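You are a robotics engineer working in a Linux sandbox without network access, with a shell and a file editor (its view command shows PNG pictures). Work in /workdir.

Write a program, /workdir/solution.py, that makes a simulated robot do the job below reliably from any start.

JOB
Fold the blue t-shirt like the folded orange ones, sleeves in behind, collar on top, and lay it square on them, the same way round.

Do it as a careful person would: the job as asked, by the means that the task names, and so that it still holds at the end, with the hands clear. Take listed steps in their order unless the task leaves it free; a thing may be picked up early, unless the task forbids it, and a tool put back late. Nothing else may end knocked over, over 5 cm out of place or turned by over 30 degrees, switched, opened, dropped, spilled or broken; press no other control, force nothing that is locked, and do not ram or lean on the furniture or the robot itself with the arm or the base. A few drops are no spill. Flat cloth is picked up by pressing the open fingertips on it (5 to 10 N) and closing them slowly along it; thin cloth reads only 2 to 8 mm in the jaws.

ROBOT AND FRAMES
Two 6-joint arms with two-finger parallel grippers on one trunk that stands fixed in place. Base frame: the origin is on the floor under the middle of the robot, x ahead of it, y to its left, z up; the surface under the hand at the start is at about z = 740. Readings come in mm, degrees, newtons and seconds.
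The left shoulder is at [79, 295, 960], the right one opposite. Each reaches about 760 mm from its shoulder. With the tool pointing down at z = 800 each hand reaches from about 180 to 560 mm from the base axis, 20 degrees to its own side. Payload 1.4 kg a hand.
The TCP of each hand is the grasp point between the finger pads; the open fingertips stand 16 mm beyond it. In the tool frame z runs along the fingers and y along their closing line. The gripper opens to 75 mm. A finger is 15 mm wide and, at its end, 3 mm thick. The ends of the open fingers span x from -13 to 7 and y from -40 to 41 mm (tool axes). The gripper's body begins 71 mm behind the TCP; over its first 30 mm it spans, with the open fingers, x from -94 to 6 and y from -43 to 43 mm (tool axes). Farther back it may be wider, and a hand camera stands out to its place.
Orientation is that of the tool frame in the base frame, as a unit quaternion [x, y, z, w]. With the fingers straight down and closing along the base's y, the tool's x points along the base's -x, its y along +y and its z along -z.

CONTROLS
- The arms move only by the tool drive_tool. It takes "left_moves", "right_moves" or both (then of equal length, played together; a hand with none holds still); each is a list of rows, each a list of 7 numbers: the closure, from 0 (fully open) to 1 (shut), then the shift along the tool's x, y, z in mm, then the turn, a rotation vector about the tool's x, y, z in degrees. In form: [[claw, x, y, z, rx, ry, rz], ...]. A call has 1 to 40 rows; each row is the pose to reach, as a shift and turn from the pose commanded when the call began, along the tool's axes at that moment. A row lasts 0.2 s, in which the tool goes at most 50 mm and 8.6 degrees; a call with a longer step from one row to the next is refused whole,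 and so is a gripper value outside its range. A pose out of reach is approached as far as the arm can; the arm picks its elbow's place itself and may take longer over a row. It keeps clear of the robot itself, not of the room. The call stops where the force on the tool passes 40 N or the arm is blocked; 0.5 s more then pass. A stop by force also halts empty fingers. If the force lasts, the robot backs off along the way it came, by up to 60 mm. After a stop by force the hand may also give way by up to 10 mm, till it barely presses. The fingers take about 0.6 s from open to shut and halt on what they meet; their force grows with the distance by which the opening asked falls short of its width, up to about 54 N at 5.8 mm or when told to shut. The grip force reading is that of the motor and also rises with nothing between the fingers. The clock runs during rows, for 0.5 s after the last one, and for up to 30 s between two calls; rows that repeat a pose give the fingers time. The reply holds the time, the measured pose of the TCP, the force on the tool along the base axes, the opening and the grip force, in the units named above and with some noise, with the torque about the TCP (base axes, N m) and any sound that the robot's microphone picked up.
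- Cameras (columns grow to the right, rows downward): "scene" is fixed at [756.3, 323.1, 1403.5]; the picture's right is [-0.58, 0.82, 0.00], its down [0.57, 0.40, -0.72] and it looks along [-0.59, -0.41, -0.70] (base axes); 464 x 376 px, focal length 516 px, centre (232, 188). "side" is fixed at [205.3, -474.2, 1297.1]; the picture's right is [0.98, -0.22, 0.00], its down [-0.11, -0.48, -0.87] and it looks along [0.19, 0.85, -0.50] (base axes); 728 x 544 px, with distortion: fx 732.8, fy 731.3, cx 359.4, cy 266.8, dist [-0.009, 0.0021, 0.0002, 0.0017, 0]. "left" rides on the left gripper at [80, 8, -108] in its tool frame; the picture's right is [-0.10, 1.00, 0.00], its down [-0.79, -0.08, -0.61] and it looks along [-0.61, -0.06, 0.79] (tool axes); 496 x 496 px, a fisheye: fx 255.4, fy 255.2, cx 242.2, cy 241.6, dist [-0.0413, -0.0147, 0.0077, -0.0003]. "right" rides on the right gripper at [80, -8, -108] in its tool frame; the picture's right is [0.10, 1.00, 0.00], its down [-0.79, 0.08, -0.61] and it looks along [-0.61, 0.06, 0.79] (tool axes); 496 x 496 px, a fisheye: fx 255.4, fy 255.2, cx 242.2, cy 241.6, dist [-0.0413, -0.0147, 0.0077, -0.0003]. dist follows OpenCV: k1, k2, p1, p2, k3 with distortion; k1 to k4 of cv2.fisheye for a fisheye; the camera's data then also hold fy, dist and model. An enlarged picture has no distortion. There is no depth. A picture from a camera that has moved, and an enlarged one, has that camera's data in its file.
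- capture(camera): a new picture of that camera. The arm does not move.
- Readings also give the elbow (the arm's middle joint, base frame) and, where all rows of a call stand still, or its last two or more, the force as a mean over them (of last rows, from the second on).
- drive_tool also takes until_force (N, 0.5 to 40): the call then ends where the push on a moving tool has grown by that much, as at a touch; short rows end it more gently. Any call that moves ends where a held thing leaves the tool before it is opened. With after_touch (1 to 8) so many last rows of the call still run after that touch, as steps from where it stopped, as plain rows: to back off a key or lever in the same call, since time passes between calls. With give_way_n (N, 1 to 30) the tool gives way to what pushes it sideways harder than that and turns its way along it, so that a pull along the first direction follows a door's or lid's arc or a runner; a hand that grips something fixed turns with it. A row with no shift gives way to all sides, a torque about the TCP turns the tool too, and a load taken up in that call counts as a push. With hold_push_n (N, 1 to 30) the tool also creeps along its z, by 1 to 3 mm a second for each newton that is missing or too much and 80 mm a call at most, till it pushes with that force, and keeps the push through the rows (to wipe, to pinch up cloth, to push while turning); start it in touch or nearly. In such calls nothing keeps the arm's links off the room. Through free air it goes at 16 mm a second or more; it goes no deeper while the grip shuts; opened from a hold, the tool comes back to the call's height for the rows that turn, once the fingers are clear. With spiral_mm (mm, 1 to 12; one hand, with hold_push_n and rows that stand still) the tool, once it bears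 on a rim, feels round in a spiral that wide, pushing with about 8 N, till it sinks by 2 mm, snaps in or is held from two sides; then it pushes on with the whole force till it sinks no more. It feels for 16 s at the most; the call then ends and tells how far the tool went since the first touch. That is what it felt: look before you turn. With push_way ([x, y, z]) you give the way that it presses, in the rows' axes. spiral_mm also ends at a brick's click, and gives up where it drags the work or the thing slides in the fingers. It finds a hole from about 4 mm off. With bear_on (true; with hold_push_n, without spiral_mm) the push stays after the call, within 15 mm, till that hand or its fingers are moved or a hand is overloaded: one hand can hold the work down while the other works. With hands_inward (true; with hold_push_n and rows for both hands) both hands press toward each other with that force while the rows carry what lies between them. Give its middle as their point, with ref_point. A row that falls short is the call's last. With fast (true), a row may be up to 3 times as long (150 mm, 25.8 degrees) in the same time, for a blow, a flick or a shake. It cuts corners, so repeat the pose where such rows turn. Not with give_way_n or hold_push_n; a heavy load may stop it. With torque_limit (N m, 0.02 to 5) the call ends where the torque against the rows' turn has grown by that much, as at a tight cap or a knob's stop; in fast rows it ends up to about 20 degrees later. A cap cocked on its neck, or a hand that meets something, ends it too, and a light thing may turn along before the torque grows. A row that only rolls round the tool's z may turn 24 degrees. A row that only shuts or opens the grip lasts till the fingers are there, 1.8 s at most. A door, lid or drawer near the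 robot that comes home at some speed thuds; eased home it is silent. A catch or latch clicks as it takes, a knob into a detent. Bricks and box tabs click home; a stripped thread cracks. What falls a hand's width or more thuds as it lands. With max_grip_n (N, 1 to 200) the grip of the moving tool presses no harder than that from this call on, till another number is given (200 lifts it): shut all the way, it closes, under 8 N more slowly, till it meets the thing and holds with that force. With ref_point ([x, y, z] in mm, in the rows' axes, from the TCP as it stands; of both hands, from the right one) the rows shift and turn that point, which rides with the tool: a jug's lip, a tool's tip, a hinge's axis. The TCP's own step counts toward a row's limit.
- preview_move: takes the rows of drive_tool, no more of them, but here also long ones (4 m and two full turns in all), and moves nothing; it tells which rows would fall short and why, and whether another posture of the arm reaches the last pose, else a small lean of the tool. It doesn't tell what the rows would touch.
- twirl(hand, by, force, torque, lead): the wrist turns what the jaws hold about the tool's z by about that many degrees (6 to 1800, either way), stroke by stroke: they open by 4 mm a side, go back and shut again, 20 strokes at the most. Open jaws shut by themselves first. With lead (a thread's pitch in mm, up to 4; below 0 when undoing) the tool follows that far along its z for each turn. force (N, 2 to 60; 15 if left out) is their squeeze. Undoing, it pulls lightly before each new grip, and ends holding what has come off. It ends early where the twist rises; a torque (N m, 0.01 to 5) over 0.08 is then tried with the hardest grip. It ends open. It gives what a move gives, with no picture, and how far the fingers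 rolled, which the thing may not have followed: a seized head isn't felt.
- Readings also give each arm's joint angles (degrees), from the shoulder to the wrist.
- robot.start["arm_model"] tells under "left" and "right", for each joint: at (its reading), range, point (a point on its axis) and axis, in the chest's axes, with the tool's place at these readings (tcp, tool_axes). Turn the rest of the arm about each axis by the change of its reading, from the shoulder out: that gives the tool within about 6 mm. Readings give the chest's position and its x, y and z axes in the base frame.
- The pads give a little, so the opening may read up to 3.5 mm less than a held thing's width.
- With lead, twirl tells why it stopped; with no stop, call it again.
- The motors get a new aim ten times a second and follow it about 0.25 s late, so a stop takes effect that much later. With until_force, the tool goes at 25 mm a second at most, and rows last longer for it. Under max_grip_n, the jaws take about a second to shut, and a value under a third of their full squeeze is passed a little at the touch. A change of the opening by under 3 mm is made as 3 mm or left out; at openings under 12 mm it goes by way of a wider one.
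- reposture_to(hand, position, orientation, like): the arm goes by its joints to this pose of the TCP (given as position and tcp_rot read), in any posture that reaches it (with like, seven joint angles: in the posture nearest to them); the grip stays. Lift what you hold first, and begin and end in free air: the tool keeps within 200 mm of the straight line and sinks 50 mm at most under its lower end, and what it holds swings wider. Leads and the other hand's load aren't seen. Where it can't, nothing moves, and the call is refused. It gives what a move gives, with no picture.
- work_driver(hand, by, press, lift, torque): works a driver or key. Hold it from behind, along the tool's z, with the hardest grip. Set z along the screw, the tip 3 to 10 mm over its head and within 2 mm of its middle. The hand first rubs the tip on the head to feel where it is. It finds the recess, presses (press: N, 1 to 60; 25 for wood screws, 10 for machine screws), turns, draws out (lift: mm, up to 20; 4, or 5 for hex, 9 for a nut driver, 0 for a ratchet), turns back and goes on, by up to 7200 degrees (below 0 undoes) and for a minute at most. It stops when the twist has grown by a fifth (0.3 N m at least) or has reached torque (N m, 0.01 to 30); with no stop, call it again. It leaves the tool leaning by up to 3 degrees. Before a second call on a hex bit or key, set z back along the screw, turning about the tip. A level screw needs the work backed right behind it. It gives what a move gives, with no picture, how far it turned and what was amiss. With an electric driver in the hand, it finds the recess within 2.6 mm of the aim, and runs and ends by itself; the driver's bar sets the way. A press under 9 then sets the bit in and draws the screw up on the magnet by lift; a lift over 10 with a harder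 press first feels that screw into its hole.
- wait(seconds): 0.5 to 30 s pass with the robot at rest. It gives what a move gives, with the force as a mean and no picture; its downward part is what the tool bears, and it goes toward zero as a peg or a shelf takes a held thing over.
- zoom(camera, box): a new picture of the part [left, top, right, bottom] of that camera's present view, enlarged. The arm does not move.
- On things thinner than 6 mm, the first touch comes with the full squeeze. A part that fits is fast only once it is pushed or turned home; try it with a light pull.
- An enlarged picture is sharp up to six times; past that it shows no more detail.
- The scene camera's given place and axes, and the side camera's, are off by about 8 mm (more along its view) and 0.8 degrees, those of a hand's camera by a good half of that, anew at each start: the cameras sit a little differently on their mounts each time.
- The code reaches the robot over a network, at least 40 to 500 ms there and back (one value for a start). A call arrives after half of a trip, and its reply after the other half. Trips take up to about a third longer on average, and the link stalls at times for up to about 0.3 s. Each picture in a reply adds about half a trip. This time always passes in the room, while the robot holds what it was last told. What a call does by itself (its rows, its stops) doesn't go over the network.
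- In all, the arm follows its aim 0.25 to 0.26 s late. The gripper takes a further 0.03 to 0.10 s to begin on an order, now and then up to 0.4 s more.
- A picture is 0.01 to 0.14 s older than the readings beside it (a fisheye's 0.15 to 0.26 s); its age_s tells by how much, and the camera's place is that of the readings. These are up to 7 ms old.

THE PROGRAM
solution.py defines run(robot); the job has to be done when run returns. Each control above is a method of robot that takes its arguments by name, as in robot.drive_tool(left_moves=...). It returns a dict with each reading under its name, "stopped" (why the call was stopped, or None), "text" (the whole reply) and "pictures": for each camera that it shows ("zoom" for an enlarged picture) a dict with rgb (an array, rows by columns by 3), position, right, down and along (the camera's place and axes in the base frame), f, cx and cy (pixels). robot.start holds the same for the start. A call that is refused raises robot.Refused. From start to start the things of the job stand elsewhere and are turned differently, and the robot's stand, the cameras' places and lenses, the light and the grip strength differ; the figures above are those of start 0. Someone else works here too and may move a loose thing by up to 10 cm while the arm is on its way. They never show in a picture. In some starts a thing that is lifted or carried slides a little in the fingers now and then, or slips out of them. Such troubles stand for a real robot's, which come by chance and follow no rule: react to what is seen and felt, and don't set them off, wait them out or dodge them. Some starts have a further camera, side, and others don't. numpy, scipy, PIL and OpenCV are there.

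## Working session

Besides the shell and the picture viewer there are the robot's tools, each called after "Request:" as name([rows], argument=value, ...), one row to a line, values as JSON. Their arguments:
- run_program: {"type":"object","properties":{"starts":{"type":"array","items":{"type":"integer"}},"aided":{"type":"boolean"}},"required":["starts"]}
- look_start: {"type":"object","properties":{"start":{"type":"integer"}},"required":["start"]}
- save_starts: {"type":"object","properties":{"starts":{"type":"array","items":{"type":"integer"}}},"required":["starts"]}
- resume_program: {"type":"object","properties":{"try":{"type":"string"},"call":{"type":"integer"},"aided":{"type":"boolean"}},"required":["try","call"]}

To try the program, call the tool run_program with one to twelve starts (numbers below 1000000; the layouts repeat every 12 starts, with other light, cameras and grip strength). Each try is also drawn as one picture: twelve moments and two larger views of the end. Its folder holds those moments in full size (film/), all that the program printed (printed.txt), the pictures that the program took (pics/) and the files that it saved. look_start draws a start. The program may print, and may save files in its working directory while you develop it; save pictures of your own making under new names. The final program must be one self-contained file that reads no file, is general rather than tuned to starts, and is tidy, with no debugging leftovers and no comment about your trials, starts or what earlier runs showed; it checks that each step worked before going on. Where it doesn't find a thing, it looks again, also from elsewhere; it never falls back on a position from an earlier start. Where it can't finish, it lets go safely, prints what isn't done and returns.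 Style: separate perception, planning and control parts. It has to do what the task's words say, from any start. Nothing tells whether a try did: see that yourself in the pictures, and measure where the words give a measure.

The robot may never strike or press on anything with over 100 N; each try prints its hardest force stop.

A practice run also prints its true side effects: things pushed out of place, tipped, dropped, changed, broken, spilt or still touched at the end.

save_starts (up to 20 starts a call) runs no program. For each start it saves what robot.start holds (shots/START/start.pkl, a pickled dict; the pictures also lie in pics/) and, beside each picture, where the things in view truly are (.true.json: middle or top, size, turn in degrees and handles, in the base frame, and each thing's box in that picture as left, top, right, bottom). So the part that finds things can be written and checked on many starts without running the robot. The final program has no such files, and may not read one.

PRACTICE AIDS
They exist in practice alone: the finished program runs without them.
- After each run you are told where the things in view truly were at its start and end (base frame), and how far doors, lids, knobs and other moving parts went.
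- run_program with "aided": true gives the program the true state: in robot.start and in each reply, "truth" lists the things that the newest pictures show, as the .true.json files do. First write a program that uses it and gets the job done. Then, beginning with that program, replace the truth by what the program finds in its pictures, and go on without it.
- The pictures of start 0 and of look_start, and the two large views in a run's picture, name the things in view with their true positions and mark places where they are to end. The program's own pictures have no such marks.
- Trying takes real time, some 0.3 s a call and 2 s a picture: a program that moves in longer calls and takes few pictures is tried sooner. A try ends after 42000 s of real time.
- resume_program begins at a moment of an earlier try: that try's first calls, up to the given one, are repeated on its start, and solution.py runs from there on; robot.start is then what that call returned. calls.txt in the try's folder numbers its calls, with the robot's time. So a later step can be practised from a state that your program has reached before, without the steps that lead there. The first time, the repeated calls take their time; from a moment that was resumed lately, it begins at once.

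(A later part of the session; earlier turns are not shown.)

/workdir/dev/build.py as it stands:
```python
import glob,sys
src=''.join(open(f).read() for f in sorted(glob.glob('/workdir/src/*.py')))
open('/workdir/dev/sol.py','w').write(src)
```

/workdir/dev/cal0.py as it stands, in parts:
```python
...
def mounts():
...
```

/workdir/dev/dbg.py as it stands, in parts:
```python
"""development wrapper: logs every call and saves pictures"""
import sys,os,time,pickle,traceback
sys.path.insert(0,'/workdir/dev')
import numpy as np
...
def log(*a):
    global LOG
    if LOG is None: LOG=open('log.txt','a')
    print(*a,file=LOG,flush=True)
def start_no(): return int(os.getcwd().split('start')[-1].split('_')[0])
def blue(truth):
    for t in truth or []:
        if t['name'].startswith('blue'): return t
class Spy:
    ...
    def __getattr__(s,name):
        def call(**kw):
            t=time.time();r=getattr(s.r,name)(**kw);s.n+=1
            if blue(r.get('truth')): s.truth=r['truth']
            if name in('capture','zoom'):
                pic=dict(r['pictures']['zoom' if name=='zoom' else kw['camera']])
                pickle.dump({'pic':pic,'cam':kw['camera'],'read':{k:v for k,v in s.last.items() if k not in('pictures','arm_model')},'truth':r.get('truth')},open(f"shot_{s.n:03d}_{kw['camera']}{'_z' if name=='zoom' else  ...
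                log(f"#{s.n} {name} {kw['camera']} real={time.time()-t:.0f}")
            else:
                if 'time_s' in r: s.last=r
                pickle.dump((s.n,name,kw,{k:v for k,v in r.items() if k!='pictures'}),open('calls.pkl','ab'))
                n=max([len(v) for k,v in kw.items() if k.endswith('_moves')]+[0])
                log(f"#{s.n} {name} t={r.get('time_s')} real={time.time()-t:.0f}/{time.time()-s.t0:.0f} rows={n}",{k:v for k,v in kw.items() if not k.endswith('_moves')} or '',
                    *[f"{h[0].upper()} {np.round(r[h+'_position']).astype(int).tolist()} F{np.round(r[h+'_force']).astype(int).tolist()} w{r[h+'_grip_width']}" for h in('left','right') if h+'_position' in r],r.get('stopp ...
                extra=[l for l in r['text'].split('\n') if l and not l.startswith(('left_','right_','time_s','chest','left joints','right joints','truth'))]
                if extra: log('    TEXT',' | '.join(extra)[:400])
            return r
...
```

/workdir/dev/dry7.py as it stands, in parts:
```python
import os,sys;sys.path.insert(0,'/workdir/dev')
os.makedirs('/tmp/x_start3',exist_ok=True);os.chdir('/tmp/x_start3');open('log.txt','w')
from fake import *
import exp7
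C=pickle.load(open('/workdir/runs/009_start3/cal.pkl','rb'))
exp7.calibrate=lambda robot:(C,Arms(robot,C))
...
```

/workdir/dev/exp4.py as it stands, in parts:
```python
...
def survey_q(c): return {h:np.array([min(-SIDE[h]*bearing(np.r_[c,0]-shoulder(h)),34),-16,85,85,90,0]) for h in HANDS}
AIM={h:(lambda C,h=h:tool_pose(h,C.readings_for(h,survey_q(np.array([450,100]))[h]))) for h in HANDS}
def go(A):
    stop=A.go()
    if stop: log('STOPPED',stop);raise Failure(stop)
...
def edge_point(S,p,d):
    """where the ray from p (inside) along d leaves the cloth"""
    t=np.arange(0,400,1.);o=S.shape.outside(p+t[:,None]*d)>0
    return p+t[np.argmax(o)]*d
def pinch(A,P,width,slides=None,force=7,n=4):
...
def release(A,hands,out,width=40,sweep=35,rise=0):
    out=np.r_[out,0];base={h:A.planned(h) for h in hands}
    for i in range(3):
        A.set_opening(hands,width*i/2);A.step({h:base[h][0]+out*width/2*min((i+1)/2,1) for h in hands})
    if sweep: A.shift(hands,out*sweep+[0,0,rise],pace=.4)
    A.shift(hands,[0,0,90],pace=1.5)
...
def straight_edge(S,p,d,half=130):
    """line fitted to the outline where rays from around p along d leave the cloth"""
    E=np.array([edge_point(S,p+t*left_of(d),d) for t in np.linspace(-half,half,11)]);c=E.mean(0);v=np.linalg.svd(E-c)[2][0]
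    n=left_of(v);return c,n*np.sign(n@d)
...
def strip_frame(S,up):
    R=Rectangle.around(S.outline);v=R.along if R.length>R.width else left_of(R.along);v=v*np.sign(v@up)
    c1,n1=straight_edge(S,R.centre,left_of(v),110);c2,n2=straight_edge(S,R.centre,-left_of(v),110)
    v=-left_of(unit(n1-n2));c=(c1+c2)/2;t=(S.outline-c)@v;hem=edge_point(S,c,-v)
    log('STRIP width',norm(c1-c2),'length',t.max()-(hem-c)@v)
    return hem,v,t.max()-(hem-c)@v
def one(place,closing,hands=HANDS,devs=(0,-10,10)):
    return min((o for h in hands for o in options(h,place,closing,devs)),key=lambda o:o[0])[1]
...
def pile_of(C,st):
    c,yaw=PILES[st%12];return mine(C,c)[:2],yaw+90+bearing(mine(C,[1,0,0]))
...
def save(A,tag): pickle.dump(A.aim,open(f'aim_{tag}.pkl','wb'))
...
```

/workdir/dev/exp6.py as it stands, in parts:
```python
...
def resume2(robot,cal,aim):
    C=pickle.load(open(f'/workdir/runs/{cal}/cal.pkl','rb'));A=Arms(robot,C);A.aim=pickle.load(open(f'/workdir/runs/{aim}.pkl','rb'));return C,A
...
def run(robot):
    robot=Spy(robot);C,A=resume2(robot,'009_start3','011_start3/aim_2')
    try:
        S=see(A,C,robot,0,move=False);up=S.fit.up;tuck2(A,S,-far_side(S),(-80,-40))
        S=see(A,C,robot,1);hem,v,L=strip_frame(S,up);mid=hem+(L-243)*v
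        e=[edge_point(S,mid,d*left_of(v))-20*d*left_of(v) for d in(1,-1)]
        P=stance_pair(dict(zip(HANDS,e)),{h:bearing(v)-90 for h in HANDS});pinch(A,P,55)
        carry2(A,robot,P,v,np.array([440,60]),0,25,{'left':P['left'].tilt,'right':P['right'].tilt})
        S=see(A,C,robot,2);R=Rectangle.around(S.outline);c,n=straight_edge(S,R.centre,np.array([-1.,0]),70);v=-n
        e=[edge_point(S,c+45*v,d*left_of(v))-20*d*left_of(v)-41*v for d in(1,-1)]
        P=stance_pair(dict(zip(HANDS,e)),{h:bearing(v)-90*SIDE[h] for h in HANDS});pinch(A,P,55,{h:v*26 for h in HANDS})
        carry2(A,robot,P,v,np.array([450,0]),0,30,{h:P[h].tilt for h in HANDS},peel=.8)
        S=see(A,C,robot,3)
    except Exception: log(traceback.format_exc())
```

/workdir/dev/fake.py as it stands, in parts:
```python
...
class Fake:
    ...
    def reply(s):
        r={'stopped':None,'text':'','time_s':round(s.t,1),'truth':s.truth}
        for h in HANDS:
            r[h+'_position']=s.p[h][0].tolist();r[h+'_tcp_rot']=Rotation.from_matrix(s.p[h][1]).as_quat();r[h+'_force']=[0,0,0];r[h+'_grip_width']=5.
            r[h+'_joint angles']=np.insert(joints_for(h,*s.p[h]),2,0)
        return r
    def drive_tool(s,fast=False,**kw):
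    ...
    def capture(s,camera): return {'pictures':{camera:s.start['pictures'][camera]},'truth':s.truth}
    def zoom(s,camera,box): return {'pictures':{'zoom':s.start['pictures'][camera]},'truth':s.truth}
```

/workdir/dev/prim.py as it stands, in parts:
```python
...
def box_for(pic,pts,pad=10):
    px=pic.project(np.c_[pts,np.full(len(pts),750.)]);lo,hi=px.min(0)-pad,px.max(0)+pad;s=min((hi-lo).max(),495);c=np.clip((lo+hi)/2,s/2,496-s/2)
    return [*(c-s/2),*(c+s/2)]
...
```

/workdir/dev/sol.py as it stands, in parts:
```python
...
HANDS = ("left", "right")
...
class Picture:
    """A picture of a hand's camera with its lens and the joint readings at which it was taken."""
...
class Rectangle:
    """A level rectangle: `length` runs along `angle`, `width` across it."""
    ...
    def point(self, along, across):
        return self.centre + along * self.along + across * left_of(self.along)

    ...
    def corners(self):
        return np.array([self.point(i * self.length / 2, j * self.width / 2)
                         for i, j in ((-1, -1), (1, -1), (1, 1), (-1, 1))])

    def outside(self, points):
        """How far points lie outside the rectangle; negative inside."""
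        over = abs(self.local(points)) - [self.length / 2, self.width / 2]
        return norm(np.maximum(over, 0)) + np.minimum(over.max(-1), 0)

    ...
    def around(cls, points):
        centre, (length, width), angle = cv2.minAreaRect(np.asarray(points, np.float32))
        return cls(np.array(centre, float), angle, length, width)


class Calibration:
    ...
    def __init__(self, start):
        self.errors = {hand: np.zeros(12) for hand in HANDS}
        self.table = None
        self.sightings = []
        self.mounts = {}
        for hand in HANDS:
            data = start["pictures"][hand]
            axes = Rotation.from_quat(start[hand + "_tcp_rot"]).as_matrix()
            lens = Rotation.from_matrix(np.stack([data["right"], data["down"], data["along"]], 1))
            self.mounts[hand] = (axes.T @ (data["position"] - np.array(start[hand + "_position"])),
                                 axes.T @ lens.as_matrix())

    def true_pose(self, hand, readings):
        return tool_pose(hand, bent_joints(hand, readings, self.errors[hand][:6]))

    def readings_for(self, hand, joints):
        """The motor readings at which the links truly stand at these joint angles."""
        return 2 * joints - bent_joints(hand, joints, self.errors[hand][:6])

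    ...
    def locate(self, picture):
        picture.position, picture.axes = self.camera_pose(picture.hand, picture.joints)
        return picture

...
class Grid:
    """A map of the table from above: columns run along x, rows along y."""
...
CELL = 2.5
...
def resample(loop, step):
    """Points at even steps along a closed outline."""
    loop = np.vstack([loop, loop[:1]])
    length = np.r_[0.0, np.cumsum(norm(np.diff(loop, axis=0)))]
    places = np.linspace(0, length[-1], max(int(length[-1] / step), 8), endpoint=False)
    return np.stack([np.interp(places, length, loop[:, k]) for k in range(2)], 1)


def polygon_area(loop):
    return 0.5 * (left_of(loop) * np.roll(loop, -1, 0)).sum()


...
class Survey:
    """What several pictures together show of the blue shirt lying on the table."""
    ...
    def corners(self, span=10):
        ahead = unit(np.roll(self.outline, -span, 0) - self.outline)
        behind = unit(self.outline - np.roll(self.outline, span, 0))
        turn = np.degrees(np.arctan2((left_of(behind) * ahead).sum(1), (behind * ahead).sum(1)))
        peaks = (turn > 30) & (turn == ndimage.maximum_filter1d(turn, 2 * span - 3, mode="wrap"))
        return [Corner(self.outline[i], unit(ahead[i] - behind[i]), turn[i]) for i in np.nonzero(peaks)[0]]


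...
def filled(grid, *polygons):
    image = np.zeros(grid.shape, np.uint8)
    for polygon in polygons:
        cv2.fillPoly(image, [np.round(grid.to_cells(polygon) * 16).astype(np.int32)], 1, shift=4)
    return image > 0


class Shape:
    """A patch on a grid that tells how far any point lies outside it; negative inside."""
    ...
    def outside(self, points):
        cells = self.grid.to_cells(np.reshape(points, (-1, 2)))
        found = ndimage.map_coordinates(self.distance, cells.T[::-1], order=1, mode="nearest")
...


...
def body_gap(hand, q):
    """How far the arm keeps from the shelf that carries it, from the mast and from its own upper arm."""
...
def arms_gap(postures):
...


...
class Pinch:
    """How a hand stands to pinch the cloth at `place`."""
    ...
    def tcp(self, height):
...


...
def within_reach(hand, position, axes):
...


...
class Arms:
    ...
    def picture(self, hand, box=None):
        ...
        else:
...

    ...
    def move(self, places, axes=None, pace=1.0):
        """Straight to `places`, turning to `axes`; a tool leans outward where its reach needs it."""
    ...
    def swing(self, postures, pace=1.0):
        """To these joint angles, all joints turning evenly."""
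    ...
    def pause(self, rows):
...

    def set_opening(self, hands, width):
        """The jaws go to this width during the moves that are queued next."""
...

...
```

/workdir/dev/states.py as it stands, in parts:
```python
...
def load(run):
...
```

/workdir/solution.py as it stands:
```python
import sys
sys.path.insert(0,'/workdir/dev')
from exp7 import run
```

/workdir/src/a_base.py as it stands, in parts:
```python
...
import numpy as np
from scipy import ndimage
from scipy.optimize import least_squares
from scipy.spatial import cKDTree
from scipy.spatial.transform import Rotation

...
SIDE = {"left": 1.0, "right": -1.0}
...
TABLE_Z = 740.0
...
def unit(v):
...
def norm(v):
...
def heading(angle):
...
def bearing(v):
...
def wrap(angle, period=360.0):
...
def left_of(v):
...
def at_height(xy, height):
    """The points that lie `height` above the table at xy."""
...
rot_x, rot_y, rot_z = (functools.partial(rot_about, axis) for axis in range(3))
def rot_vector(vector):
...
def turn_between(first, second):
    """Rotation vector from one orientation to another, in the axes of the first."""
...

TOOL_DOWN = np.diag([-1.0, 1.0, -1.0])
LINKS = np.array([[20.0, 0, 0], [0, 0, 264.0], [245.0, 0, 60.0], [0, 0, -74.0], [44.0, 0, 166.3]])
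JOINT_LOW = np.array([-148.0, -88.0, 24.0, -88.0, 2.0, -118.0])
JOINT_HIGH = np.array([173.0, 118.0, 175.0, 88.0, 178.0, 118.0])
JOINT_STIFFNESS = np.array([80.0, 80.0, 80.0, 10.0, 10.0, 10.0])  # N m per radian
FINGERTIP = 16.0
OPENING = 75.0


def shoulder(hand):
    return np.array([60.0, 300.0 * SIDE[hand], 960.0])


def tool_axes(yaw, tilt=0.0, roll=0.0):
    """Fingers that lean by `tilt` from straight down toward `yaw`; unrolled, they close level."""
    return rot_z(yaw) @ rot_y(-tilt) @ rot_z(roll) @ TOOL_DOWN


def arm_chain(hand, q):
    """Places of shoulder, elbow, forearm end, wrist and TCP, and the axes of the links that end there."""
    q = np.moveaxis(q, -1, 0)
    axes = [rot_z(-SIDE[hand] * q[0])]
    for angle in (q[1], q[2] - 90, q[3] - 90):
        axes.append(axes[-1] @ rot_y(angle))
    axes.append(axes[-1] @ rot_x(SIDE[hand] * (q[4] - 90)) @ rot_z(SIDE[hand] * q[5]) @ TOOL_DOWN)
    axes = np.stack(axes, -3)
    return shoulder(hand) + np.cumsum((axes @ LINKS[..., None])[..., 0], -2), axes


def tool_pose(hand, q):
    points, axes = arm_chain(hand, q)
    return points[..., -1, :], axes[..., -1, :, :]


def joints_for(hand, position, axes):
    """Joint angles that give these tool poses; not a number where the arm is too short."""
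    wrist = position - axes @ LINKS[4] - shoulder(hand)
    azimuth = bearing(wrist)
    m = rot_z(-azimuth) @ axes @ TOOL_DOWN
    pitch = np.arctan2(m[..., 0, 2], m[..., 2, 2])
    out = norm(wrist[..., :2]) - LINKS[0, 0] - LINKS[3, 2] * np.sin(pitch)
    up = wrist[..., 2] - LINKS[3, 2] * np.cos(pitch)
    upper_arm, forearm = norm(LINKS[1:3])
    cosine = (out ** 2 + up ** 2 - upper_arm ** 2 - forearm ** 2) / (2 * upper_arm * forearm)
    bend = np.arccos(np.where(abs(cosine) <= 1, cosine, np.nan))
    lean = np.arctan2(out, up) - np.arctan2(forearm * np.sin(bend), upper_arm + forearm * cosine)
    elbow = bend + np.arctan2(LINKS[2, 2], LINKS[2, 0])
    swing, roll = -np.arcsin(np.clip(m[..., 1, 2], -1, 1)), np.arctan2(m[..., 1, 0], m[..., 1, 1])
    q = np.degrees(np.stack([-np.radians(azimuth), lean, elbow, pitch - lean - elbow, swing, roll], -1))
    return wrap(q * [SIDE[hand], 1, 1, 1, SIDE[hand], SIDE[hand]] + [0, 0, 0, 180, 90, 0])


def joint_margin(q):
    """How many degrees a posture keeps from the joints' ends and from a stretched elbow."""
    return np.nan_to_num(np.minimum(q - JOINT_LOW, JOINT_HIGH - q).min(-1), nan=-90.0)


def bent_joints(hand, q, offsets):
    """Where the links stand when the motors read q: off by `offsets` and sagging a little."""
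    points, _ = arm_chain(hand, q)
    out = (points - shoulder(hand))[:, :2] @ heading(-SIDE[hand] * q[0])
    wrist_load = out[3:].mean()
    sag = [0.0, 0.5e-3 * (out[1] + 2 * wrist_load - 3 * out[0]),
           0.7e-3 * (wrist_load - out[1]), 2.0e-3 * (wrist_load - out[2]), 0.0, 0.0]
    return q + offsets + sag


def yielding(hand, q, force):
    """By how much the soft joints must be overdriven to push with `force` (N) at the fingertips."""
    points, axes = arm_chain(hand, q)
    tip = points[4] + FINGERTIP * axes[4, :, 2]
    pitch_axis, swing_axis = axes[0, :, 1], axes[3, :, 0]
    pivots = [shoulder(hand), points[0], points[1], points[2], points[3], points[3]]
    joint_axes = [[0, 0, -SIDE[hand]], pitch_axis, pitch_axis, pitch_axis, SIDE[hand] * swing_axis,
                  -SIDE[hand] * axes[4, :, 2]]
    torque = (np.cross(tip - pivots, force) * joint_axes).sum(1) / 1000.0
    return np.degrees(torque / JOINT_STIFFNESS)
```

```bash
cd /workdir; cat >> dev/fake.py <<'E'
    def preview_move(s,**kw):
        Q={}
        for h in HANDS:
            p0,R0=s.p[h];Q[h]=np.array([joints_for(h,p0+R0@row[1:4],R0@rot_vector(row[4:])) for row in kw[h+'_moves']])
        m=[joint_margin(Q[h]) for h in HANDS];b=[body_gap(h,Q[h]) for h in HANDS];g=arms_gap(Q)
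        if getattr(s,'verbose',1): print('preview',len(g),'joint',[int(v.min()) for v in m],'body',[int(v.min()) for v in b],'arms',int(g.min()),'at',g.argmin(),'roll',[int(abs(Q[h][:,5]).max()) for h in HANDS])
        return {'text':'every row is in reach'}
E
cat > dev/exp8.py <<'E'
from exp6 import *
def best_pair(spots,yaws,want=None,devs=(0,),height=0):
    O={}
    for h in HANDS:
        d,t=[a.ravel() for a in np.meshgrid(np.array(devs,float),np.arange(0,46,5.))];R=tool_axes(yaws[h]+d,t)
        q=joints_for(h,at_height(spots[h],height)-16*R[...,2],R);ok=(joint_margin(q)>6)&(body_gap(h,q)>8)
        O[h]=(d[ok],t[ok],q[ok],(abs(t-(want or {}).get(h,0))+2*abs(d))[ok])
    g=arms_gap({'left':O['left'][2][:,None],'right':O['right'][2]});cost=O['left'][3][:,None]+O['right'][3]+3*np.maximum(18-g,0)
    ij=np.unravel_index(cost.argmin(),cost.shape)
    P={h:Pinch(h,spots[h],yaws[h]+O[h][0][i],O[h][1][i],O[h][2][i]) for h,i in zip(HANDS,ij)}
    log('PAIR',int(g[ij]),[(p.place,int(p.yaw),p.tilt) for p in P.values()]);return P
def approach(A,P,h=110):
    A.swing({k:joints_for(k,*within_reach(k,p.tcp(h),p.axes)) for k,p in P.items()},pace=2)
def packet(A,robot,P,v,centre,ang,grip=25,top=0):
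    w=heading(ang);turn=wrap(ang-bearing(v));mid=(P['left'].place+P['right'].place)/2;D=244-grip
    off={h:(P[h].place-mid)@left_of(v) for h in HANDS};off={h:o+2*np.sign(o) for h,o in off.items()}
    E=best_pair({h:centre-(122-grip)*w+off[h]*left_of(w) for h in HANDS},{h:P[h].yaw+turn for h in HANDS},{h:P[h].tilt for h in HANDS},devs=(0,-10,10,-20,20,-30,30),height=15)
    def to(c,z,k,pace):
        R={h:tool_axes(P[h].yaw+k*wrap(E[h].yaw-P[h].yaw),P[h].tilt+k*(E[h].tilt-P[h].tilt)) for h in HANDS}
        A.move({h:at_height(c+off[h]*left_of(heading(bearing(v)+k*turn)),z)-16*R[h][:,2] for h in HANDS},R,pace=pace)
    to(mid,D+45,0,1)
    for k in np.linspace(0,1,6)[1:]: to(mid+k*(centre+140*w-mid),top+D+45,k,1.2)
    A.pause(2);go(A);robot.capture(camera='scene');log('HANG',blue(robot.truth))
    for s,z,pace in((140,D+5,.6),(80,D-40,.8),(-122+grip+45,48,.8),(-122+grip,15,.5)): to(centre+s*w,top+z,1,pace)
    release(A,HANDS,-w,sweep=35)
def frame(S,up):
    R=Rectangle.around(S.outline);v=max((heading(R.angle+90*k) for k in range(4)),key=lambda d:d@up)
    e,n=straight_edge(S,R.centre,-v,70);v=-n;l=[edge_point(S,R.centre,d*left_of(v)) for d in(1,-1)];t=(S.outline-e)@v
    c=(l[0]+l[1])/2;c=c+v*((e-c)@v+t.max()/2);log('PACKET',c,bearing(v),t.max(),norm(l[0]-l[1]));return Rectangle(c,bearing(v),t.max(),norm(l[0]-l[1]))
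def look_pile(A,C,robot,tag):
    pc,ang=pile_of(C,start_no());az=bearing(np.r_[pc,0]-shoulder('right'));r=norm(pc-shoulder('right')[:2])
    A.swing({'right':joints_for('right',np.r_[shoulder('right')[:2]+(r+80)*heading(az),1050],tool_axes(az,30)),'left':np.array([45,-16,85,85,90,0.])},pace=2);A.pause(2);go(A)
    for k in HANDS:
        q=A.picture(k);z=A.picture(k,box_for(q,Rectangle(pc,ang,340,340).corners()));cv2.imwrite(f'pile_{tag}_{k}.png',z.rgb[...,::-1])
    cv2.imwrite(f'pile_{tag}_scene.png',robot.zoom(camera='scene',box=[110,70,290,250])['pictures']['zoom']['rgb'][...,::-1]);save(A,tag);log('END',robot.truth)
def side_drag(A,C,robot,F,lift,width=55):
    pc,ang=pile_of(C,start_no());T=Rectangle(pc,ang,244,215);n=-left_of(F.along);m=-left_of(T.along)
    p=one(F.point(0,-F.width/2)-(width/2+1)*n,bearing(n),['right'],(0,));p.place=p.place+(width/2-3)*n
    A.swing({'left':np.array([10,-16,85,85,90,0.])},pace=2)
    pinch(A,{'right':p},width,{'right':-n*(width/2-3)});a=p.place-n*(width/2-3);b=T.point(0,-F.width/2)-(width/2+1)*m
    R=tool_axes(p.yaw+wrap(ang-F.angle),p.tilt);L=norm(b-a)
    for s,z in((30,45),(70,lift),(L-130,lift),(L-60,41+22),(L,41+14)):
        A.move({'right':at_height(a+s*unit(b-a),z)-16*R[:,2]},{'right':R},pace=.6)
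        if s==L-130: go(A);cv2.imwrite('mid_scene.png',robot.zoom(camera='scene',box=[90,70,330,310])['pictures']['zoom']['rgb'][...,::-1])
    release(A,['right'],m)
def run(robot):
    robot=Spy(robot);C,A=resume2(robot,'009_start3','012_start3/aim_1')
    try:
        S=see(A,C,robot,0,move=False);hem,v,L=strip_frame(S,heading(96));mid=hem+(L-243)*v
        e=[edge_point(S,mid,d*left_of(v))-20*d*left_of(v) for d in(1,-1)]
        P=best_pair(dict(zip(HANDS,e)),{h:bearing(v)-90 for h in HANDS});A.set_opening(P,55);approach(A,P);pinch(A,P,55)
        packet(A,robot,P,v,np.array([440,-20.]),0)
        S=see(A,C,robot,1);F=frame(S,heading(0));side_drag(A,C,robot,F,90);look_pile(A,C,robot,2)
    except Exception: log(traceback.format_exc())
E
cat > dev/dry8.py <<'E'
import os,sys;sys.path.insert(0,'/workdir/dev')
os.makedirs('/tmp/x_start3',exist_ok=True);os.chdir('/tmp/x_start3');open('log.txt','w')
from fake import *
import exp4,exp8
C=pickle.load(open('/workdir/runs/009_start3/cal.pkl','rb'))
def synth(P):
    S=Survey.__new__(Survey);S.grid=g=Grid((0,-500),(900,600),CELL);S.mask=filled(g,P);S.shape=Shape(g,S.mask);S.print_area=0
    S.outline=resample(P,4.);S.outline=S.outline if polygon_area(S.outline)>0 else S.outline[::-1];S.centre=g.points[S.mask].mean(0);return S
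def see(A,C,robot,tag,marks=(),move=True):
    if move: A.swing(exp4.survey_q(np.array([450,100])),pace=2);A.pause(2);A.go()
    return synth(Rectangle(np.array([405,75.]),94,480,225).corners() if tag<1 else Rectangle(np.array([440,-20.]),0,244,225).corners())
exp8.see=see
r=Fake(3);r.p={h:exp4.AIM[h](C) for h in HANDS};r.start.update(r.reply())
exp8.run(r);print(open('log.txt').read())
E
sed -i "s/            if blue(r.get('truth')): s.truth=r\['truth'\]/            if name=='preview_move':\n                if 'every row' not in r['text']: log('PREVIEW',r['text'])\n                return r\n&/" dev/dbg.py
python dev/dry8.py | cut -c1-220; sed -i 's/exp7/exp8/' solution.py
```

```text
preview 6 joint [11, 9] body [72, 108] arms -14 at 3 roll [49, 36]
preview 14 joint [53, 8] body [14, 128] arms 1 at 9 roll [49, 36]
preview 20 joint [5, 7] body [34, 154] arms -53 at 5 roll [63, 97]
preview 30 joint [2, 6] body [61, 69] arms 16 at 18 roll [63, 111]
preview 6 joint [2, 6] body [69, 80] arms 246 at 0 roll [2, 22]
preview 14 joint [2, 33] body [69, 175] arms 332 at 12 roll [2, 25]
preview 10 joint [2, 31] body [69, 159] arms 337 at 0 roll [2, 26]
preview 18 joint [2, 19] body [69, 145] arms 324 at 15 roll [2, 18]
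STRIP width 229.0909090909092 length 482.41681819346405
PAIR 18 [(array([310.4,  65.4]), 4, np.float64(15.0)), (array([498.9,  79.3]), 4, np.float64(25.0))]
#2 drive_tool t=2.0 real=0/0 rows=6 {'fast': True} L [311, 71, 847] F[0, 0, 0] w5.0 R [493, 102, 852] F[0, 0, 0] w5.0 
#4 drive_tool t=5.6 real=0/0 rows=14  L [299, 81, 745] F[0, 0, 0] w5.0 R [472, 85, 724] F[0, 0, 0] w5.0 
GRAB ('left', array([310.4,  65.4]), 4, np.float64(15.0), 'err', array([-12.2,  11.1, -11.8]), 5.0) ('right', array([498.9,  79.3]), 4, np.float64(25.0), 'err', array([-23.2, -17.9, -36.1]), 5.0)
PAIR 25 [(array([343. ,  76.5]), -90, np.float64(15.0)), (array([ 343. , -116.5]), -80, np.float64(5.0))]
#6 drive_tool t=10.4 real=0/0 rows=20 {'fast': True} L [582, 97, 1023] F[0, 0, 0] w5.0 R [588, -97, 1030] F[0, 0, 0] w5.0 
#7 capture scene real=0
HANG {'name': 'blue t-shirt', 'centre': [553.0, 35.0, 766.0], 'corners': [[599.0, -91.0, 769.0], [652.0, 102.0, 743.0], [496.0, 173.0, 748.0], [444.0, -34.0, 745.0]], 'top_z': 820.0, 'own_corners': [[507.0, -4.0, 746.0],
#9 drive_tool t=17.2 real=0/0 rows=30 {'fast': True} L [255, 203, 1122] F[0, 0, 0] w5.0 R [251, -162, 1126] F[0, 0, 0] w5.0 
PACKET [439. -20.] -0.0 246.00000000000006 228.00000000000006
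#11 drive_tool t=19.2 real=0/0 rows=6 {'fast': True} L [275, 265, 1122] F[0, 0, 0] w5.0 R [448, -113, 845] F[0, 0, 0] w5.0 
#13 drive_tool t=22.8 real=0/0 rows=14  L [275, 265, 1122] F[0, 0, 0] w5.0 R [442, -93, 736] F[0, 0, 0] w5.0 
GRAB ('right', array([ 439., -130.]), 0, 0, 'err', array([ -5.5,  -5.1, -18.7]), 5.0)
#15 drive_tool t=25.6 real=0/0 rows=10  L [275, 265, 1122] F[0, 0, 0] w5.0 R [446, -278, 844] F[0, 0, 0] w5.0 
#16 zoom scene real=0
#18 drive_tool t=30.0 real=0/0 rows=18 {'fast': True} L [216, 148, 1122] F[0, 0, 0] w5.0 R [528, -329, 1057] F[0, 0, 0] w5.0 
#19 capture left real=0
#20 zoom left real=0
#21 capture right real=0
#22 zoom right real=0
#23 zoom scene real=0
END [{'name': 'blue t-shirt', 'centre': [553.0, 35.0, 766.0], 'corners': [[599.0, -91.0, 769.0], [652.0, 102.0, 743.0], [496.0, 173.0, 748.0], [444.0, -34.0, 745.0]], 'top_z': 820.0, 'own_corners': [[507.0, -4.0, 746.0],
```

```bash
cd /workdir; mkdir -p dev/old; cp src/*.py dev/old/; cp dev/sol.py dev/old/sol_ctx4a.py; python - <<'E'
s=open('src/a_base.py').read()
a=s.index('TOOL_DOWN = ');b=s.index('def arm_chain')
s=s[:a]+'''TOOL_DOWN = np.diag([-1.0, 1.0, -1.0])
FINGERTIP, OPENING = 16.0, 75.0
LINKS = np.array([[20.0, 0, 0], [0, 0, 264.0], [245.0, 0, 60.0], [0, 0, -74.0], [44.0, 0, 166.3 + FINGERTIP]])
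JOINT_LOW = np.array([-148.0, -88.0, 24.0, -88.0, 2.0, -118.0])
JOINT_HIGH = np.array([173.0, 118.0, 175.0, 88.0, 178.0, 118.0])
JOINT_STIFFNESS = np.array([80.0, 80.0, 80.0, 10.0, 10.0, 10.0])  # N m per radian

# A hand's pose is six numbers: the fingertips' place, then `yaw`, `tilt` and `lean`. The fingers
# slope by `tilt` toward `yaw` and close across it; with no `lean` both tips are equally high.
YAW, TILT, LEAN = 3, 4, 5


def shoulder(hand):
    return np.array([60.0, 300.0 * SIDE[hand], 960.0])


def axes_of(pose):
    return rot_z(pose[..., YAW]) @ rot_x(pose[..., LEAN]) @ rot_y(-pose[..., TILT]) @ TOOL_DOWN


def natural_yaw(hand, place, yaw):
    """The yaw, give or take full turns, that is nearest to the way the arm points."""
    outward = bearing(np.asarray(place)[..., :2] - shoulder(hand)[:2])
    return outward + wrap(yaw - outward)


def pose_at(hand, q):
    tip, axes = tool_frame(hand, q)
    yaw, lean, tilt = Rotation.from_matrix(axes @ TOOL_DOWN).as_euler("ZXY", degrees=True)
    return np.r_[tip, natural_yaw(hand, tip, yaw), -tilt, lean]


'''+s[b:]
s=s.replace('wrist and TCP, and','wrist and fingertips, and').replace('def tool_pose','def tool_frame')
s=s.replace('''def joints_for(hand, position, axes):
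    """Joint angles that give these tool poses; not a number where the arm is too short."""
    wrist = position - axes''','''def joints_for(hand, pose):
    """Joint angles that give these poses; where the arm is too short, its elbow is overstretched."""
    axes = axes_of(pose)
    wrist = pose[..., :3] - axes''')
s=s.replace("bend = np.arccos(np.where(abs(cosine) <= 1, cosine, np.nan))","bend = np.arccos(np.clip(cosine, -1, 0.99)) - np.clip(2 * (cosine - 0.99), 0, 1.5)")
s=s.replace("forearm * cosine)\n","forearm * np.cos(bend))\n")
a=s.index('def joint_margin');b=s.index('def bent_joints')
s=s[:a]+'''def joint_margins(q):
    """How many degrees each joint keeps from its ends, and the elbow from being stretched."""
    return np.minimum(q - JOINT_LOW, JOINT_HIGH - q)


'''+s[b:]
s=s.replace("    tip = points[4] + FINGERTIP * axes[4, :, 2]\n","").replace("np.cross(tip - pivots","np.cross(points[4] - pivots")
s=s.replace("from scipy import ndimage\n","from scipy import ndimage, sparse\n").replace("from scipy.spatial import cKDTree\n","from scipy.sparse.linalg import spsolve\n")
open('src/a_base.py','w').write(s)
s=open('src/b_vision.py').read()
s=s.replace('''            self.mounts[hand] = (axes.T @ (data["position"] - np.array(start[hand + "_position"])),
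                                 axes.T @ lens.as_matrix())''','''            seat = axes.T @ (data["position"] - np.array(start[hand + "_position"])) - [0, 0, FINGERTIP]
            self.mounts[hand] = seat, axes.T @ lens.as_matrix()''')
s=s.replace("return tool_pose(hand, bent","return pose_at(hand, bent").replace("tool_pose(","tool_frame(")
open('src/b_vision.py','w').write(s)
E
cat > src/d_plan.py <<'E'


# ======================================================================================
# Planning: where the arms can be, and routes for both of them
# ======================================================================================

SHELF_LOW, SHELF_HIGH = np.array([-200.0, -437.0, 810.0]), np.array([163.0, 437.0, 862.0])
MAST, MAST_RADIUS, UPPER_ARM_RADIUS = np.array([-40.0, 0.0]), 27.0, 48.0
# Balls that wrap an arm: the link that carries each, its place from that link's end, and its radius.
BALLS = np.array([[1, 0, 0, 0, 51], [2, -200, 0, -8, 34], [2, -155, -10, -3, 32], [2, -101, -5, 4, 27],
                  [2, -51, -11, -1, 27], [2, 12, -10, -3, 42], [3, 2, 3, -7, 38], [3, 64, 5, -1, 42],
                  [4, -10, 42, -76, 20], [4, -10, -51, -68, 16], [4, -88, 35, -84, 12], [4, -88, -52, -78, 12],
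                  [4, -40, 0, -121, 30], [4, 33, 0, -123, 12], [4, 83, 8, -130, 18],
                  [4, -2, 35, -15, 12], [4, -7, -34, -18, 14]], float)
ABOVE_FINGERS = slice(0, -2)
PILE_HEIGHT = 41.0


class Unreachable(Failure):
    """The arms cannot go where a plan wants them."""


def arm_balls(hand, q):
    points, axes = arm_chain(hand, q)
    links, places = BALLS[:, 0].astype(int), BALLS[:, 1:4] * [1, SIDE[hand], 1]
    return points[..., links, :] + (axes[..., links, :, :] @ places[..., None])[..., 0]


def body_gap(hand, balls):
    """How far an arm keeps from the shelf that carries it, from the mast and from its own upper arm."""
    shelf = norm(np.maximum(np.maximum(SHELF_LOW - balls, balls - SHELF_HIGH), 0))
    gaps = np.minimum(shelf, norm(balls[..., :2] - MAST) - MAST_RADIUS)
    out, way = balls - shoulder(hand), balls[..., :1, :] - shoulder(hand)
    share = np.clip((out * way).sum(-1) / (way * way).sum(-1), -0.4, 1)
    own = np.where(BALLS[:, 0] > 2, norm(out - share[..., None] * way) - UPPER_ARM_RADIUS, np.inf)
    return (np.minimum(gaps, own) - BALLS[:, 4]).min(-1)


def arms_gap(left, right):
    squares = ((left ** 2).sum(-1)[..., :, None] + (right ** 2).sum(-1)[..., None, :]
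               - 2 * left @ np.swapaxes(right, -1, -2))
    return (np.sqrt(np.maximum(squares, 0)) - BALLS[:, 4:] - BALLS[:, 4]).min((-1, -2))


@dataclass
class Stance:
    """Poses of a hand at one place, with what each costs and the balls round the arm."""
    poses: np.ndarray
    costs: np.ndarray
    balls: np.ndarray


class Space:
    """Tells how much room the arms have: in their joints, from the robot, the table and the pile."""

    def __init__(self, calibration):
        self.calibration = calibration
        self.pile = None

    def room(self, hand, poses):
        """Margins of one arm, scaled so that 0 is just enough and 5 is ample, and the balls round it."""
        joints = joints_for(hand, poses)
        readings = joints - self.calibration.errors[hand][:6]
        balls = arm_balls(hand, (joints + readings) / 2)
        below = balls[..., 2] - TABLE_Z
        if self.pile:
            below = np.minimum(below, np.maximum(below - PILE_HEIGHT, self.pile.outside(balls)))
        gaps = [(body_gap(hand, arm_balls(hand, readings)) - 4) / 2,
                ((below - BALLS[:, 4])[..., ABOVE_FINGERS].min(-1) - 4) / 2]
        return np.concatenate([joint_margins(readings) - 2, np.stack(gaps, -1)], -1), balls

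    def margins(self, poses):
        """All margins for poses of both hands, which stand side by side in the last axis but one."""
        (left, left_balls), (right, right_balls) = (self.room(hand, poses[..., i, :]) for i, hand in enumerate(HANDS))
        return np.concatenate([left, right, (arms_gap(left_balls, right_balls)[..., None] - 6) / 2.5], -1)

    def stance(self, hand, place, yaw, play=0, height=0.0, tilt=0.0):
        """The ways to stand at `place` with a yaw within `play` of `yaw`; those near `tilt` cost least."""
        turns, tilts = (a.ravel() for a in np.meshgrid(np.arange(-play, play + 1, 10.0), np.arange(0, 46, 5.0)))
        poses = np.tile(np.r_[at_height(place, height), natural_yaw(hand, place, yaw), 0, 0], (len(turns), 1))
        poses[:, YAW] += turns
        poses[:, TILT] = tilts
        margins, balls = self.room(hand, poses)
        least = margins.min(-1)
        costs = abs(tilts - tilt) / 45 + (turns / (play + 10)) ** 2 + np.maximum(6 - least, 0) / 4
        good = np.nonzero(least > 1.5)[0]
        good = good[np.argsort(costs[good])[:25]]
        return Stance(poses[good], costs[good], balls[good])


def together(left, right):
    """The cost and the poses of the best way for two stances to be taken at once."""
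    if not len(left.costs) or not len(right.costs):
        return np.inf, None
    gaps = arms_gap(left.balls[:, None], right.balls)
    costs = np.where(gaps > 10, left.costs[:, None] + right.costs + np.maximum(25 - gaps, 0) / 12, np.inf)
    i, j = np.unravel_index(costs.argmin(), costs.shape)
    return costs[i, j], {"left": left.poses[i], "right": right.poses[j]}


ROW_SECONDS, TURN_SPEED = 0.2, 100.0


def lifted(pose, by):
    return pose + [0, 0, by, 0, 0, 0]


def placed(pose, place, height):
    return np.r_[at_height(place, height), pose[3:]]


@dataclass
class Row:
    """Both hands' poses, openings and downward pushes at the end of one row of the drive."""
    poses: np.ndarray
    widths: np.ndarray
    pushes: np.ndarray


class Route:
    """A path of both hands, put together leg by leg; `rows` bends it to where the arms can be."""

    def __init__(self, space, start):
        self.space = space
        self.wish, self.slack, self.legs = [start.poses], [np.zeros((2, 6))], []
        self.widths, self.pushes = start.widths.copy(), np.zeros(2)

    def end(self, hand):
        return self.wish[-1][HANDS.index(hand)]

    def jaws(self, hands, width, push=0.0):
        """The opening and the push for the legs that follow."""
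        for hand in hands:
            self.widths[HANDS.index(hand)], self.pushes[HANDS.index(hand)] = width, push

    def move(self, goals, speed=300.0, exact=False):
        """Straight to `goals`, in one row at least; the turn of the tools may give unless `exact`."""
        start = self.wish[-1]
        goal = np.array([goals.get(hand, self.end(hand)) for hand in HANDS])
        count = int(max(norm(goal[:, :3] - start[:, :3]).max() / 40, abs(goal - start)[:, 3:].max() / 12)) + 1
        for poses in np.linspace(start, goal, count + 1)[1:]:
            self.wish.append(poses)
            self.slack.append(np.array([self._slack(pose, width, exact and hand in goals)
                                        for hand, pose, width in zip(HANDS, poses, self.widths)]))
        self.legs.append((len(self.wish) - 1 - count, len(self.wish), speed, self.widths.copy(), self.pushes.copy()))

    def shift(self, hands, by, speed=300.0, exact=False):
        self.move({hand: self.end(hand) + np.r_[by, 0, 0, 0] for hand in hands}, speed, exact)

    def pause(self, rows):
        for _ in range(rows):
            self.legs.append((len(self.wish) - 1, len(self.wish), 1.0, self.widths.copy(), self.pushes.copy()))

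    @staticmethod
    def _slack(pose, width, exact):
        """How far a pose may stray: a hand that holds cloth keeps its place, a low one its level."""
        if exact:
            return np.zeros(6)
        aloft = np.clip((pose[2] - TABLE_Z - 20) / 120, 0, 1)
        shift = 30.0 * max(aloft - 0.6, 0) / 0.4 if width > 0 else 0.0
        return np.array([shift, shift, shift / 2, 6 + 9 * aloft, 8 + 14 * aloft, 0.5 + 20 * aloft])

    def _bend(self):
        """The poses nearest to the wished ones that leave the arms room, changing smoothly."""
        wish, slack = np.array(self.wish), np.array(self.slack)
        count = len(wish)
        steps = sparse.kron(sparse.diags([1.0, -1.0], [0, 1], (count - 1, count)), sparse.eye(12))
        steps = steps @ sparse.diags((slack / [8, 8, 8, 5, 5, 5]).ravel())
        keep = sparse.eye(12 * count) + steps.T @ steps
        probes = np.r_[np.zeros((1, 12)), 0.01 * np.eye(12)].reshape(13, 1, 2, 6)
        x, best = np.zeros_like(wish), (-np.inf, wish)
        for attempt in range(24):
            margins = self.space.margins(wish + slack * (x + probes))
            least = margins[0][slack.any((1, 2))].min(initial=9.0)
            best = max(best, (least, wish + slack * x), key=lambda found: found[0])
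            if least > 3.5 or (attempt > 9 and best[0] > 1.5):
                break
            wants = 1.5 * np.logaddexp(0, 5 - margins)
            slopes = np.moveaxis(wants[1:] - wants[0], 0, -1) / 0.01
            blocks = np.swapaxes(slopes, 1, 2) @ slopes
            curvature = keep + sparse.bsr_matrix((blocks, np.arange(count), np.arange(count + 1)))
            step = spsolve(curvature.tocsc(), keep @ x.ravel() + (slopes * wants[0][..., None]).sum(1).ravel())
            x -= np.clip(step.reshape(x.shape), -0.8, 0.8) * (1.0 if attempt < 6 else 0.5)
        return best

    def rows(self):
        least, poses = self._bend()
        if least < 0:
            raise Unreachable("the arms have no room for this move")
        rows = []
        for first, end, speed, widths, pushes in self.legs:
            leg = poses[first:end]
            steps = np.diff(leg, axis=0)
            seconds = np.maximum(norm(steps[..., :3]) / speed, norm(steps[..., 3:]) / TURN_SPEED).max(-1, initial=1e-6)
            clock = np.r_[0.0, np.cumsum(seconds)]
            for moment in np.linspace(0, clock[-1], int(clock[-1] / ROW_SECONDS) + 2)[1:]:
                pose = [np.interp(moment, clock, track) for track in leg.reshape(-1, 12).T]
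                rows.append(Row(np.reshape(pose, (2, 6)), widths, pushes))
        return rows
E
cat > src/e_control.py <<'E'


# ======================================================================================
# Control: the arms and their cameras
# ======================================================================================

MAX_ROWS, MAX_CALL_TURN, PLAIN_SHIFT, PLAIN_TURN = 40, 160.0, 49.5, 8.5


class Stopped(Failure):
    """A move did not run to its end."""


class Arms:
    """Plays rows of true poses on the robot, and takes pictures with the hands' cameras."""

    def __init__(self, robot, calibration):
        self.robot, self.calibration = robot, calibration
        self.space = Space(calibration)
        self.reply = robot.start
        self.aims = [self._read_frame(hand) for hand in HANDS]
        self.row = Row(None, np.full(2, OPENING), np.zeros(2))
        self.take_bearings()

    def _read_frame(self, hand):
        return (np.array(self.reply[hand + "_position"], float),
                Rotation.from_quat(self.reply[hand + "_tcp_rot"]).as_matrix())

    def _read_joints(self, hand):
        return np.delete(np.array(self.reply[hand + "_joint angles"], float), 2)

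    def pose(self, hand):
        return self.calibration.true_pose(hand, self._read_joints(hand))

    def opening(self, hand):
        return self.reply[hand + "_grip_width"]

    def take_bearings(self):
        """Go on from where the hands truly are."""
        self.row = Row(np.array([self.pose(hand) for hand in HANDS]), self.row.widths, np.zeros(2))

    def picture(self, hand, box=None):
        if box is None:
            data = self.robot.capture(camera=hand)["pictures"][hand]
        else:
            data = self.robot.zoom(camera=hand, box=[int(v) for v in box])["pictures"]["zoom"]
        return self.calibration.locate(Picture(hand, data, self._read_joints(hand)))

    def route(self):
        return Route(self.space, self.row)

    def _aims(self, row):
        """The TCP frames to command so that the soft arms truly stand and push as the row says."""
        aims = []
        for hand, pose, push in zip(HANDS, row.poses, row.pushes):
            joints = joints_for(hand, pose)
            tip, axes = tool_frame(hand, self.calibration.readings_for(hand, joints)
                                   + yielding(hand, joints, [0, 0, -push]))
            aims.append((tip - FINGERTIP * axes[:, 2], axes))
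        return aims

    def play(self, rows):
        while rows:
            moves, aims, fast = ([], []), self.aims, False
            for row in rows[:MAX_ROWS]:
                ahead = self._aims(row)
                turns = [turn_between(old[1], new[1]) for old, new in zip(self.aims, ahead)]
                if norm(np.array(turns)).max() > MAX_CALL_TURN:
                    break
                for i, (place, axes) in enumerate(ahead):
                    origin, frame = self.aims[i]
                    fast |= norm(place - aims[i][0]) > PLAIN_SHIFT or norm(turn_between(aims[i][1], axes)) > PLAIN_TURN
                    moves[i].append(np.r_[1 - row.widths[i] / OPENING, frame.T @ (place - origin), turns[i]].tolist())
                aims = ahead
            self._drive(moves, bool(fast), aims, rows[len(moves[0]) - 1])
            rows = rows[len(moves[0]):]

    def _drive(self, moves, fast, aims, last):
        preview = self.robot.preview_move(left_moves=moves[0], right_moves=moves[1])["text"]
        if "fall short" in preview:
            raise Unreachable(preview)
        self.reply = self.robot.drive_tool(left_moves=moves[0], right_moves=moves[1], fast=fast)
        self.aims, self.row = aims, last
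        if self.reply["stopped"] or "out of reach" in self.reply["text"]:
            self.aims = [self._read_frame(hand) for hand in HANDS]
            self.take_bearings()
            raise Stopped(self.reply["stopped"] or "a hand fell short")
E
python dev/build.py; python -c "
import sys;sys.path.insert(0,'dev');import sol"; cat dev/exp3.py | sed -n 1,82p | cut -c1-260
```

```text
from prim import *
PILES={k:((v[0],v[1],771),v[2]) for k,v in enumerate([(560,-316,-92),(450,-377,-80),(494,-412,-107),(443,-321,-93),(141,-578,-158),(611,74,-58),(536,-462,-105),(416,-426,-103),(109,-698,-122),(512,-353,-114),(469,-330,-65),(569,-292,-111)])}
def corner_spot(k,depth=28): return (k.tip+depth*k.inward,bearing(k.inward)+90)
def frame(S):
    o=S.own;mid=(o[0]+o[1])/2;u=unit(o[1]-o[0]);v=left_of(u)*np.sign(left_of(u)@(S.neck-mid));return mid,u,v
def span_on(S,p,d):
    t=np.arange(-100,600,2.);m=sample(S.mask,S.grid.to_cells(p+t[:,None]*d)[None])[0]>.5
    return t[m].min(),t[m].max()
def line_spots(S,off,inset=22):
    mid,u,v=frame(S);a,b=span_on(S,mid+off*u,v)
    return mid+off*u+(a+inset)*v,mid+off*u+(b-inset)*v
def drop(A,at,S_,xe,depth=430):
    A.move(at(min(xe+depth+10,725),756+depth+30,S_),pace=1.5);A.pause(1);A.move(at(xe+25,800,S_),pace=1.2);A.move(at(xe,770,S_))
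def release(A,P,out,mode,width):
    out=np.r_[out,0];base={h:A.planned(h) for h in P}
    if mode=='press':
        for h in P:A.push[h]=3
        A.pause(1)
    for i in range(4):
        A.set_opening(P,width*i/3 if i else 0);A._queue({h:[(base[h][0]+out*width/2*min((i+1)/3,1),base[h][1])] for h in P})
    for h in P:A.push[h]=0
    if mode=='sweep': A.shift(P,out*width*.8+[0,0,12],pace=.6)
    A.shift(P,[0,0,100],pace=1.5)
def run(robot):
    robot=Spy(robot);st=start_no();v_=[0,1,2,3,6,7,9,10,11,12,13,14].index(st)
    width=[75,55][v_%2];mode=['plain','sweep','press'][v_//2%3];asym=v_<6 or v_>9;log('VAR',width,mode,asym)
    C,A=calibrate(robot);x0=C.table.centre[0]-C.table.width/2 if C.table.length>C.table.width else C.table.centre[0]-C.table.length/2
    xe=x0+65;yc=100;c=mine(C,blue(robot.truth)['centre'])[:2];tried=[]
    for it in range(6):
        S=look(A,C,robot,c,it,zoom=it>1);K=S.corners();c=np.array([450,yc]);lab={}
        up=S.print.sum()*CELL**2>2500
        if S.open>=.8 and up: break
        if it==5: return
        for i,(n,p) in enumerate(zip(NAMES,S.own)):
            k=min(K,key=lambda k:norm(k.tip-p))
            if norm(k.tip-p)<35 and np.sort(norm(S.own-p))[1]>80: lab[n]=k
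        cand=[]
        mid,u,v=frame(S)
        if S.open>=.7 and abs(u[0])>.6:
            off=150*np.sign(u[0])*(-1 if up else 1);cand.append(('seam',*[(p,bearing(u)) for p in line_spots(S,off)]))
        cand+=[(a+b,corner_spot(lab[a]),corner_spot(lab[b])) for a,b in(('H0','S1'),('H1','S0'),('H0','H1'),('S0','S1'),('H0','S0'),('H1','S1')) if a in lab and b in lab and tried[-1:]!=[a+b]]
        if it and 'S1' in lab: cand.append(('apex',corner_spot(lab['S1']),corner_spot(max(K,key=lambda k:k.tip[0]))))
        cand+=[('far',corner_spot(a),corner_spot(b)) for a,b in sorted(itertools.combinations(K,2),key=lambda ab:-norm(ab[0].tip-ab[1].tip))]
        for name,a,b in cand:
            P=pair(a,b)
            if P: break
        log('PAIR',name,list(lab));tried.append(name)
        if not grab(A,P): let_go(A);tried.pop();continue
        at,S_=hang(A,P,yc,name!='seam');drop(A,at,S_,xe);let_go(A)
    # first side: the near fold line
    mid,u,v=frame(S);u=u*np.sign(u[0]);P=pair(*[(p,bearing(u)) for p in line_spots(S,-107*np.sign(frame(S)[1][0]))],devs=(0,))
    if not P: log('no pinch');return
    if not grab(A,P,width,slide=u*width/2*asym): return let_go(A),A.go()
    at,S_=hang(A,P,yc,False,shakes=1,z=1200);S_+=15;xf=x0+70
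    A.move(at(xf+420,756+400,S_),pace=1.5);A.pause(1);A.move(at(xf+45,790,S_));A.move(at(xf,760,S_),pace=.5)
    release(A,P,np.array([-1,0]),mode,width);S=look(A,C,robot,c,'6a',True)
    # second side
    mid,u,v=frame(S);e=S.outline[(abs(S.outline[:,1]-yc)<150)&(S.outline[:,0]<xf+60)];k=np.polyfit(e[:,1],e[:,0],1);v=unit([k[0],1]);u=-left_of(v);near=np.array([np.polyval(k,yc),yc])
    a,b=span_on(S,near+212*u-300*v,v);spots=[near+212*u+(t-300)*v for t in(a+22,b-22)];log('SECOND',near,u,b-a)
    P=pair(*[(p,bearing(u)) for p in spots],devs=(0,))
    if not P: log('no pinch');return
    if not grab(A,P,width,slide=-u*width/2*asym): return let_go(A),A.go()
    to=lambda du,h:{k:at_height(p.place+du*u+SIDE[k]*6*v,h+16) for k,p in P.items()}
    A.move(to(-60,70));A.move(to(-130,150));A.move(to(-190,190));A.pause(2);A.move(to(-170,160));A.move(to(-60,30),pace=.8);A.move(to(-width/2,4),pace=.5)
    release(A,P,u,mode,width);S=look(A,C,robot,c,'6b',True)
    # half fold and place
    R=Rectangle.around(S.outline);log('STRIP',R)
    up=S.grid.points[S.print].mean(0);v=R.along if R.length>R.width else left_of(R.along);v=v*np.sign(v@(S.neck-R.centre))
    spot=R.centre-8*v;o=options('right',spot,bearing(v),(0,))
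    if not o: log('no pinch');return
    P={'right':o[0][1]};p=P['right']
    if not grab(A,P,75): return let_go(A),A.go()
    t=[dict(zip(('centre','yaw'),PILES[st%12]))]
    pc=mine(C,t[0]['centre'])[:2];ang=t[0]['yaw']+90+bearing(mine(C,[1,0,0]));w=heading(ang);yaw=wrap(p.yaw+ang-bearing(v));log('PILE',pc,ang,'yaw',yaw)
    A.shift(['right'],[0,0,330],pace=1);A.pause(1);A.go();A.picture('left');robot.capture(camera='scene')
    on=lambda s,h:{'right':np.r_[pc+s*w,781+h+16]}
    A.move(on(150,250),{'right':tool_axes(yaw)},pace=1.2);A.pause(3);A.move(on(135,215));A.move(on(-70,30),pace=.8);A.move(on(-92,14),pace=.5)
    release(A,P,-w,mode if mode!='press' else 'plain',60)
    A.swing({'right':np.array([bearing(np.r_[pc,0]-shoulder('right')),-5,80,85,90,0]),'left':np.array([45,-16,85,85,90,0.])},pace=2);A.pause(2);A.go()
    for h in HANDS:
        p=A.picture(h);A.picture(h,box_for(p,Rectangle(pc,ang,330,330).corners()))
    log('END',robot.truth)
```

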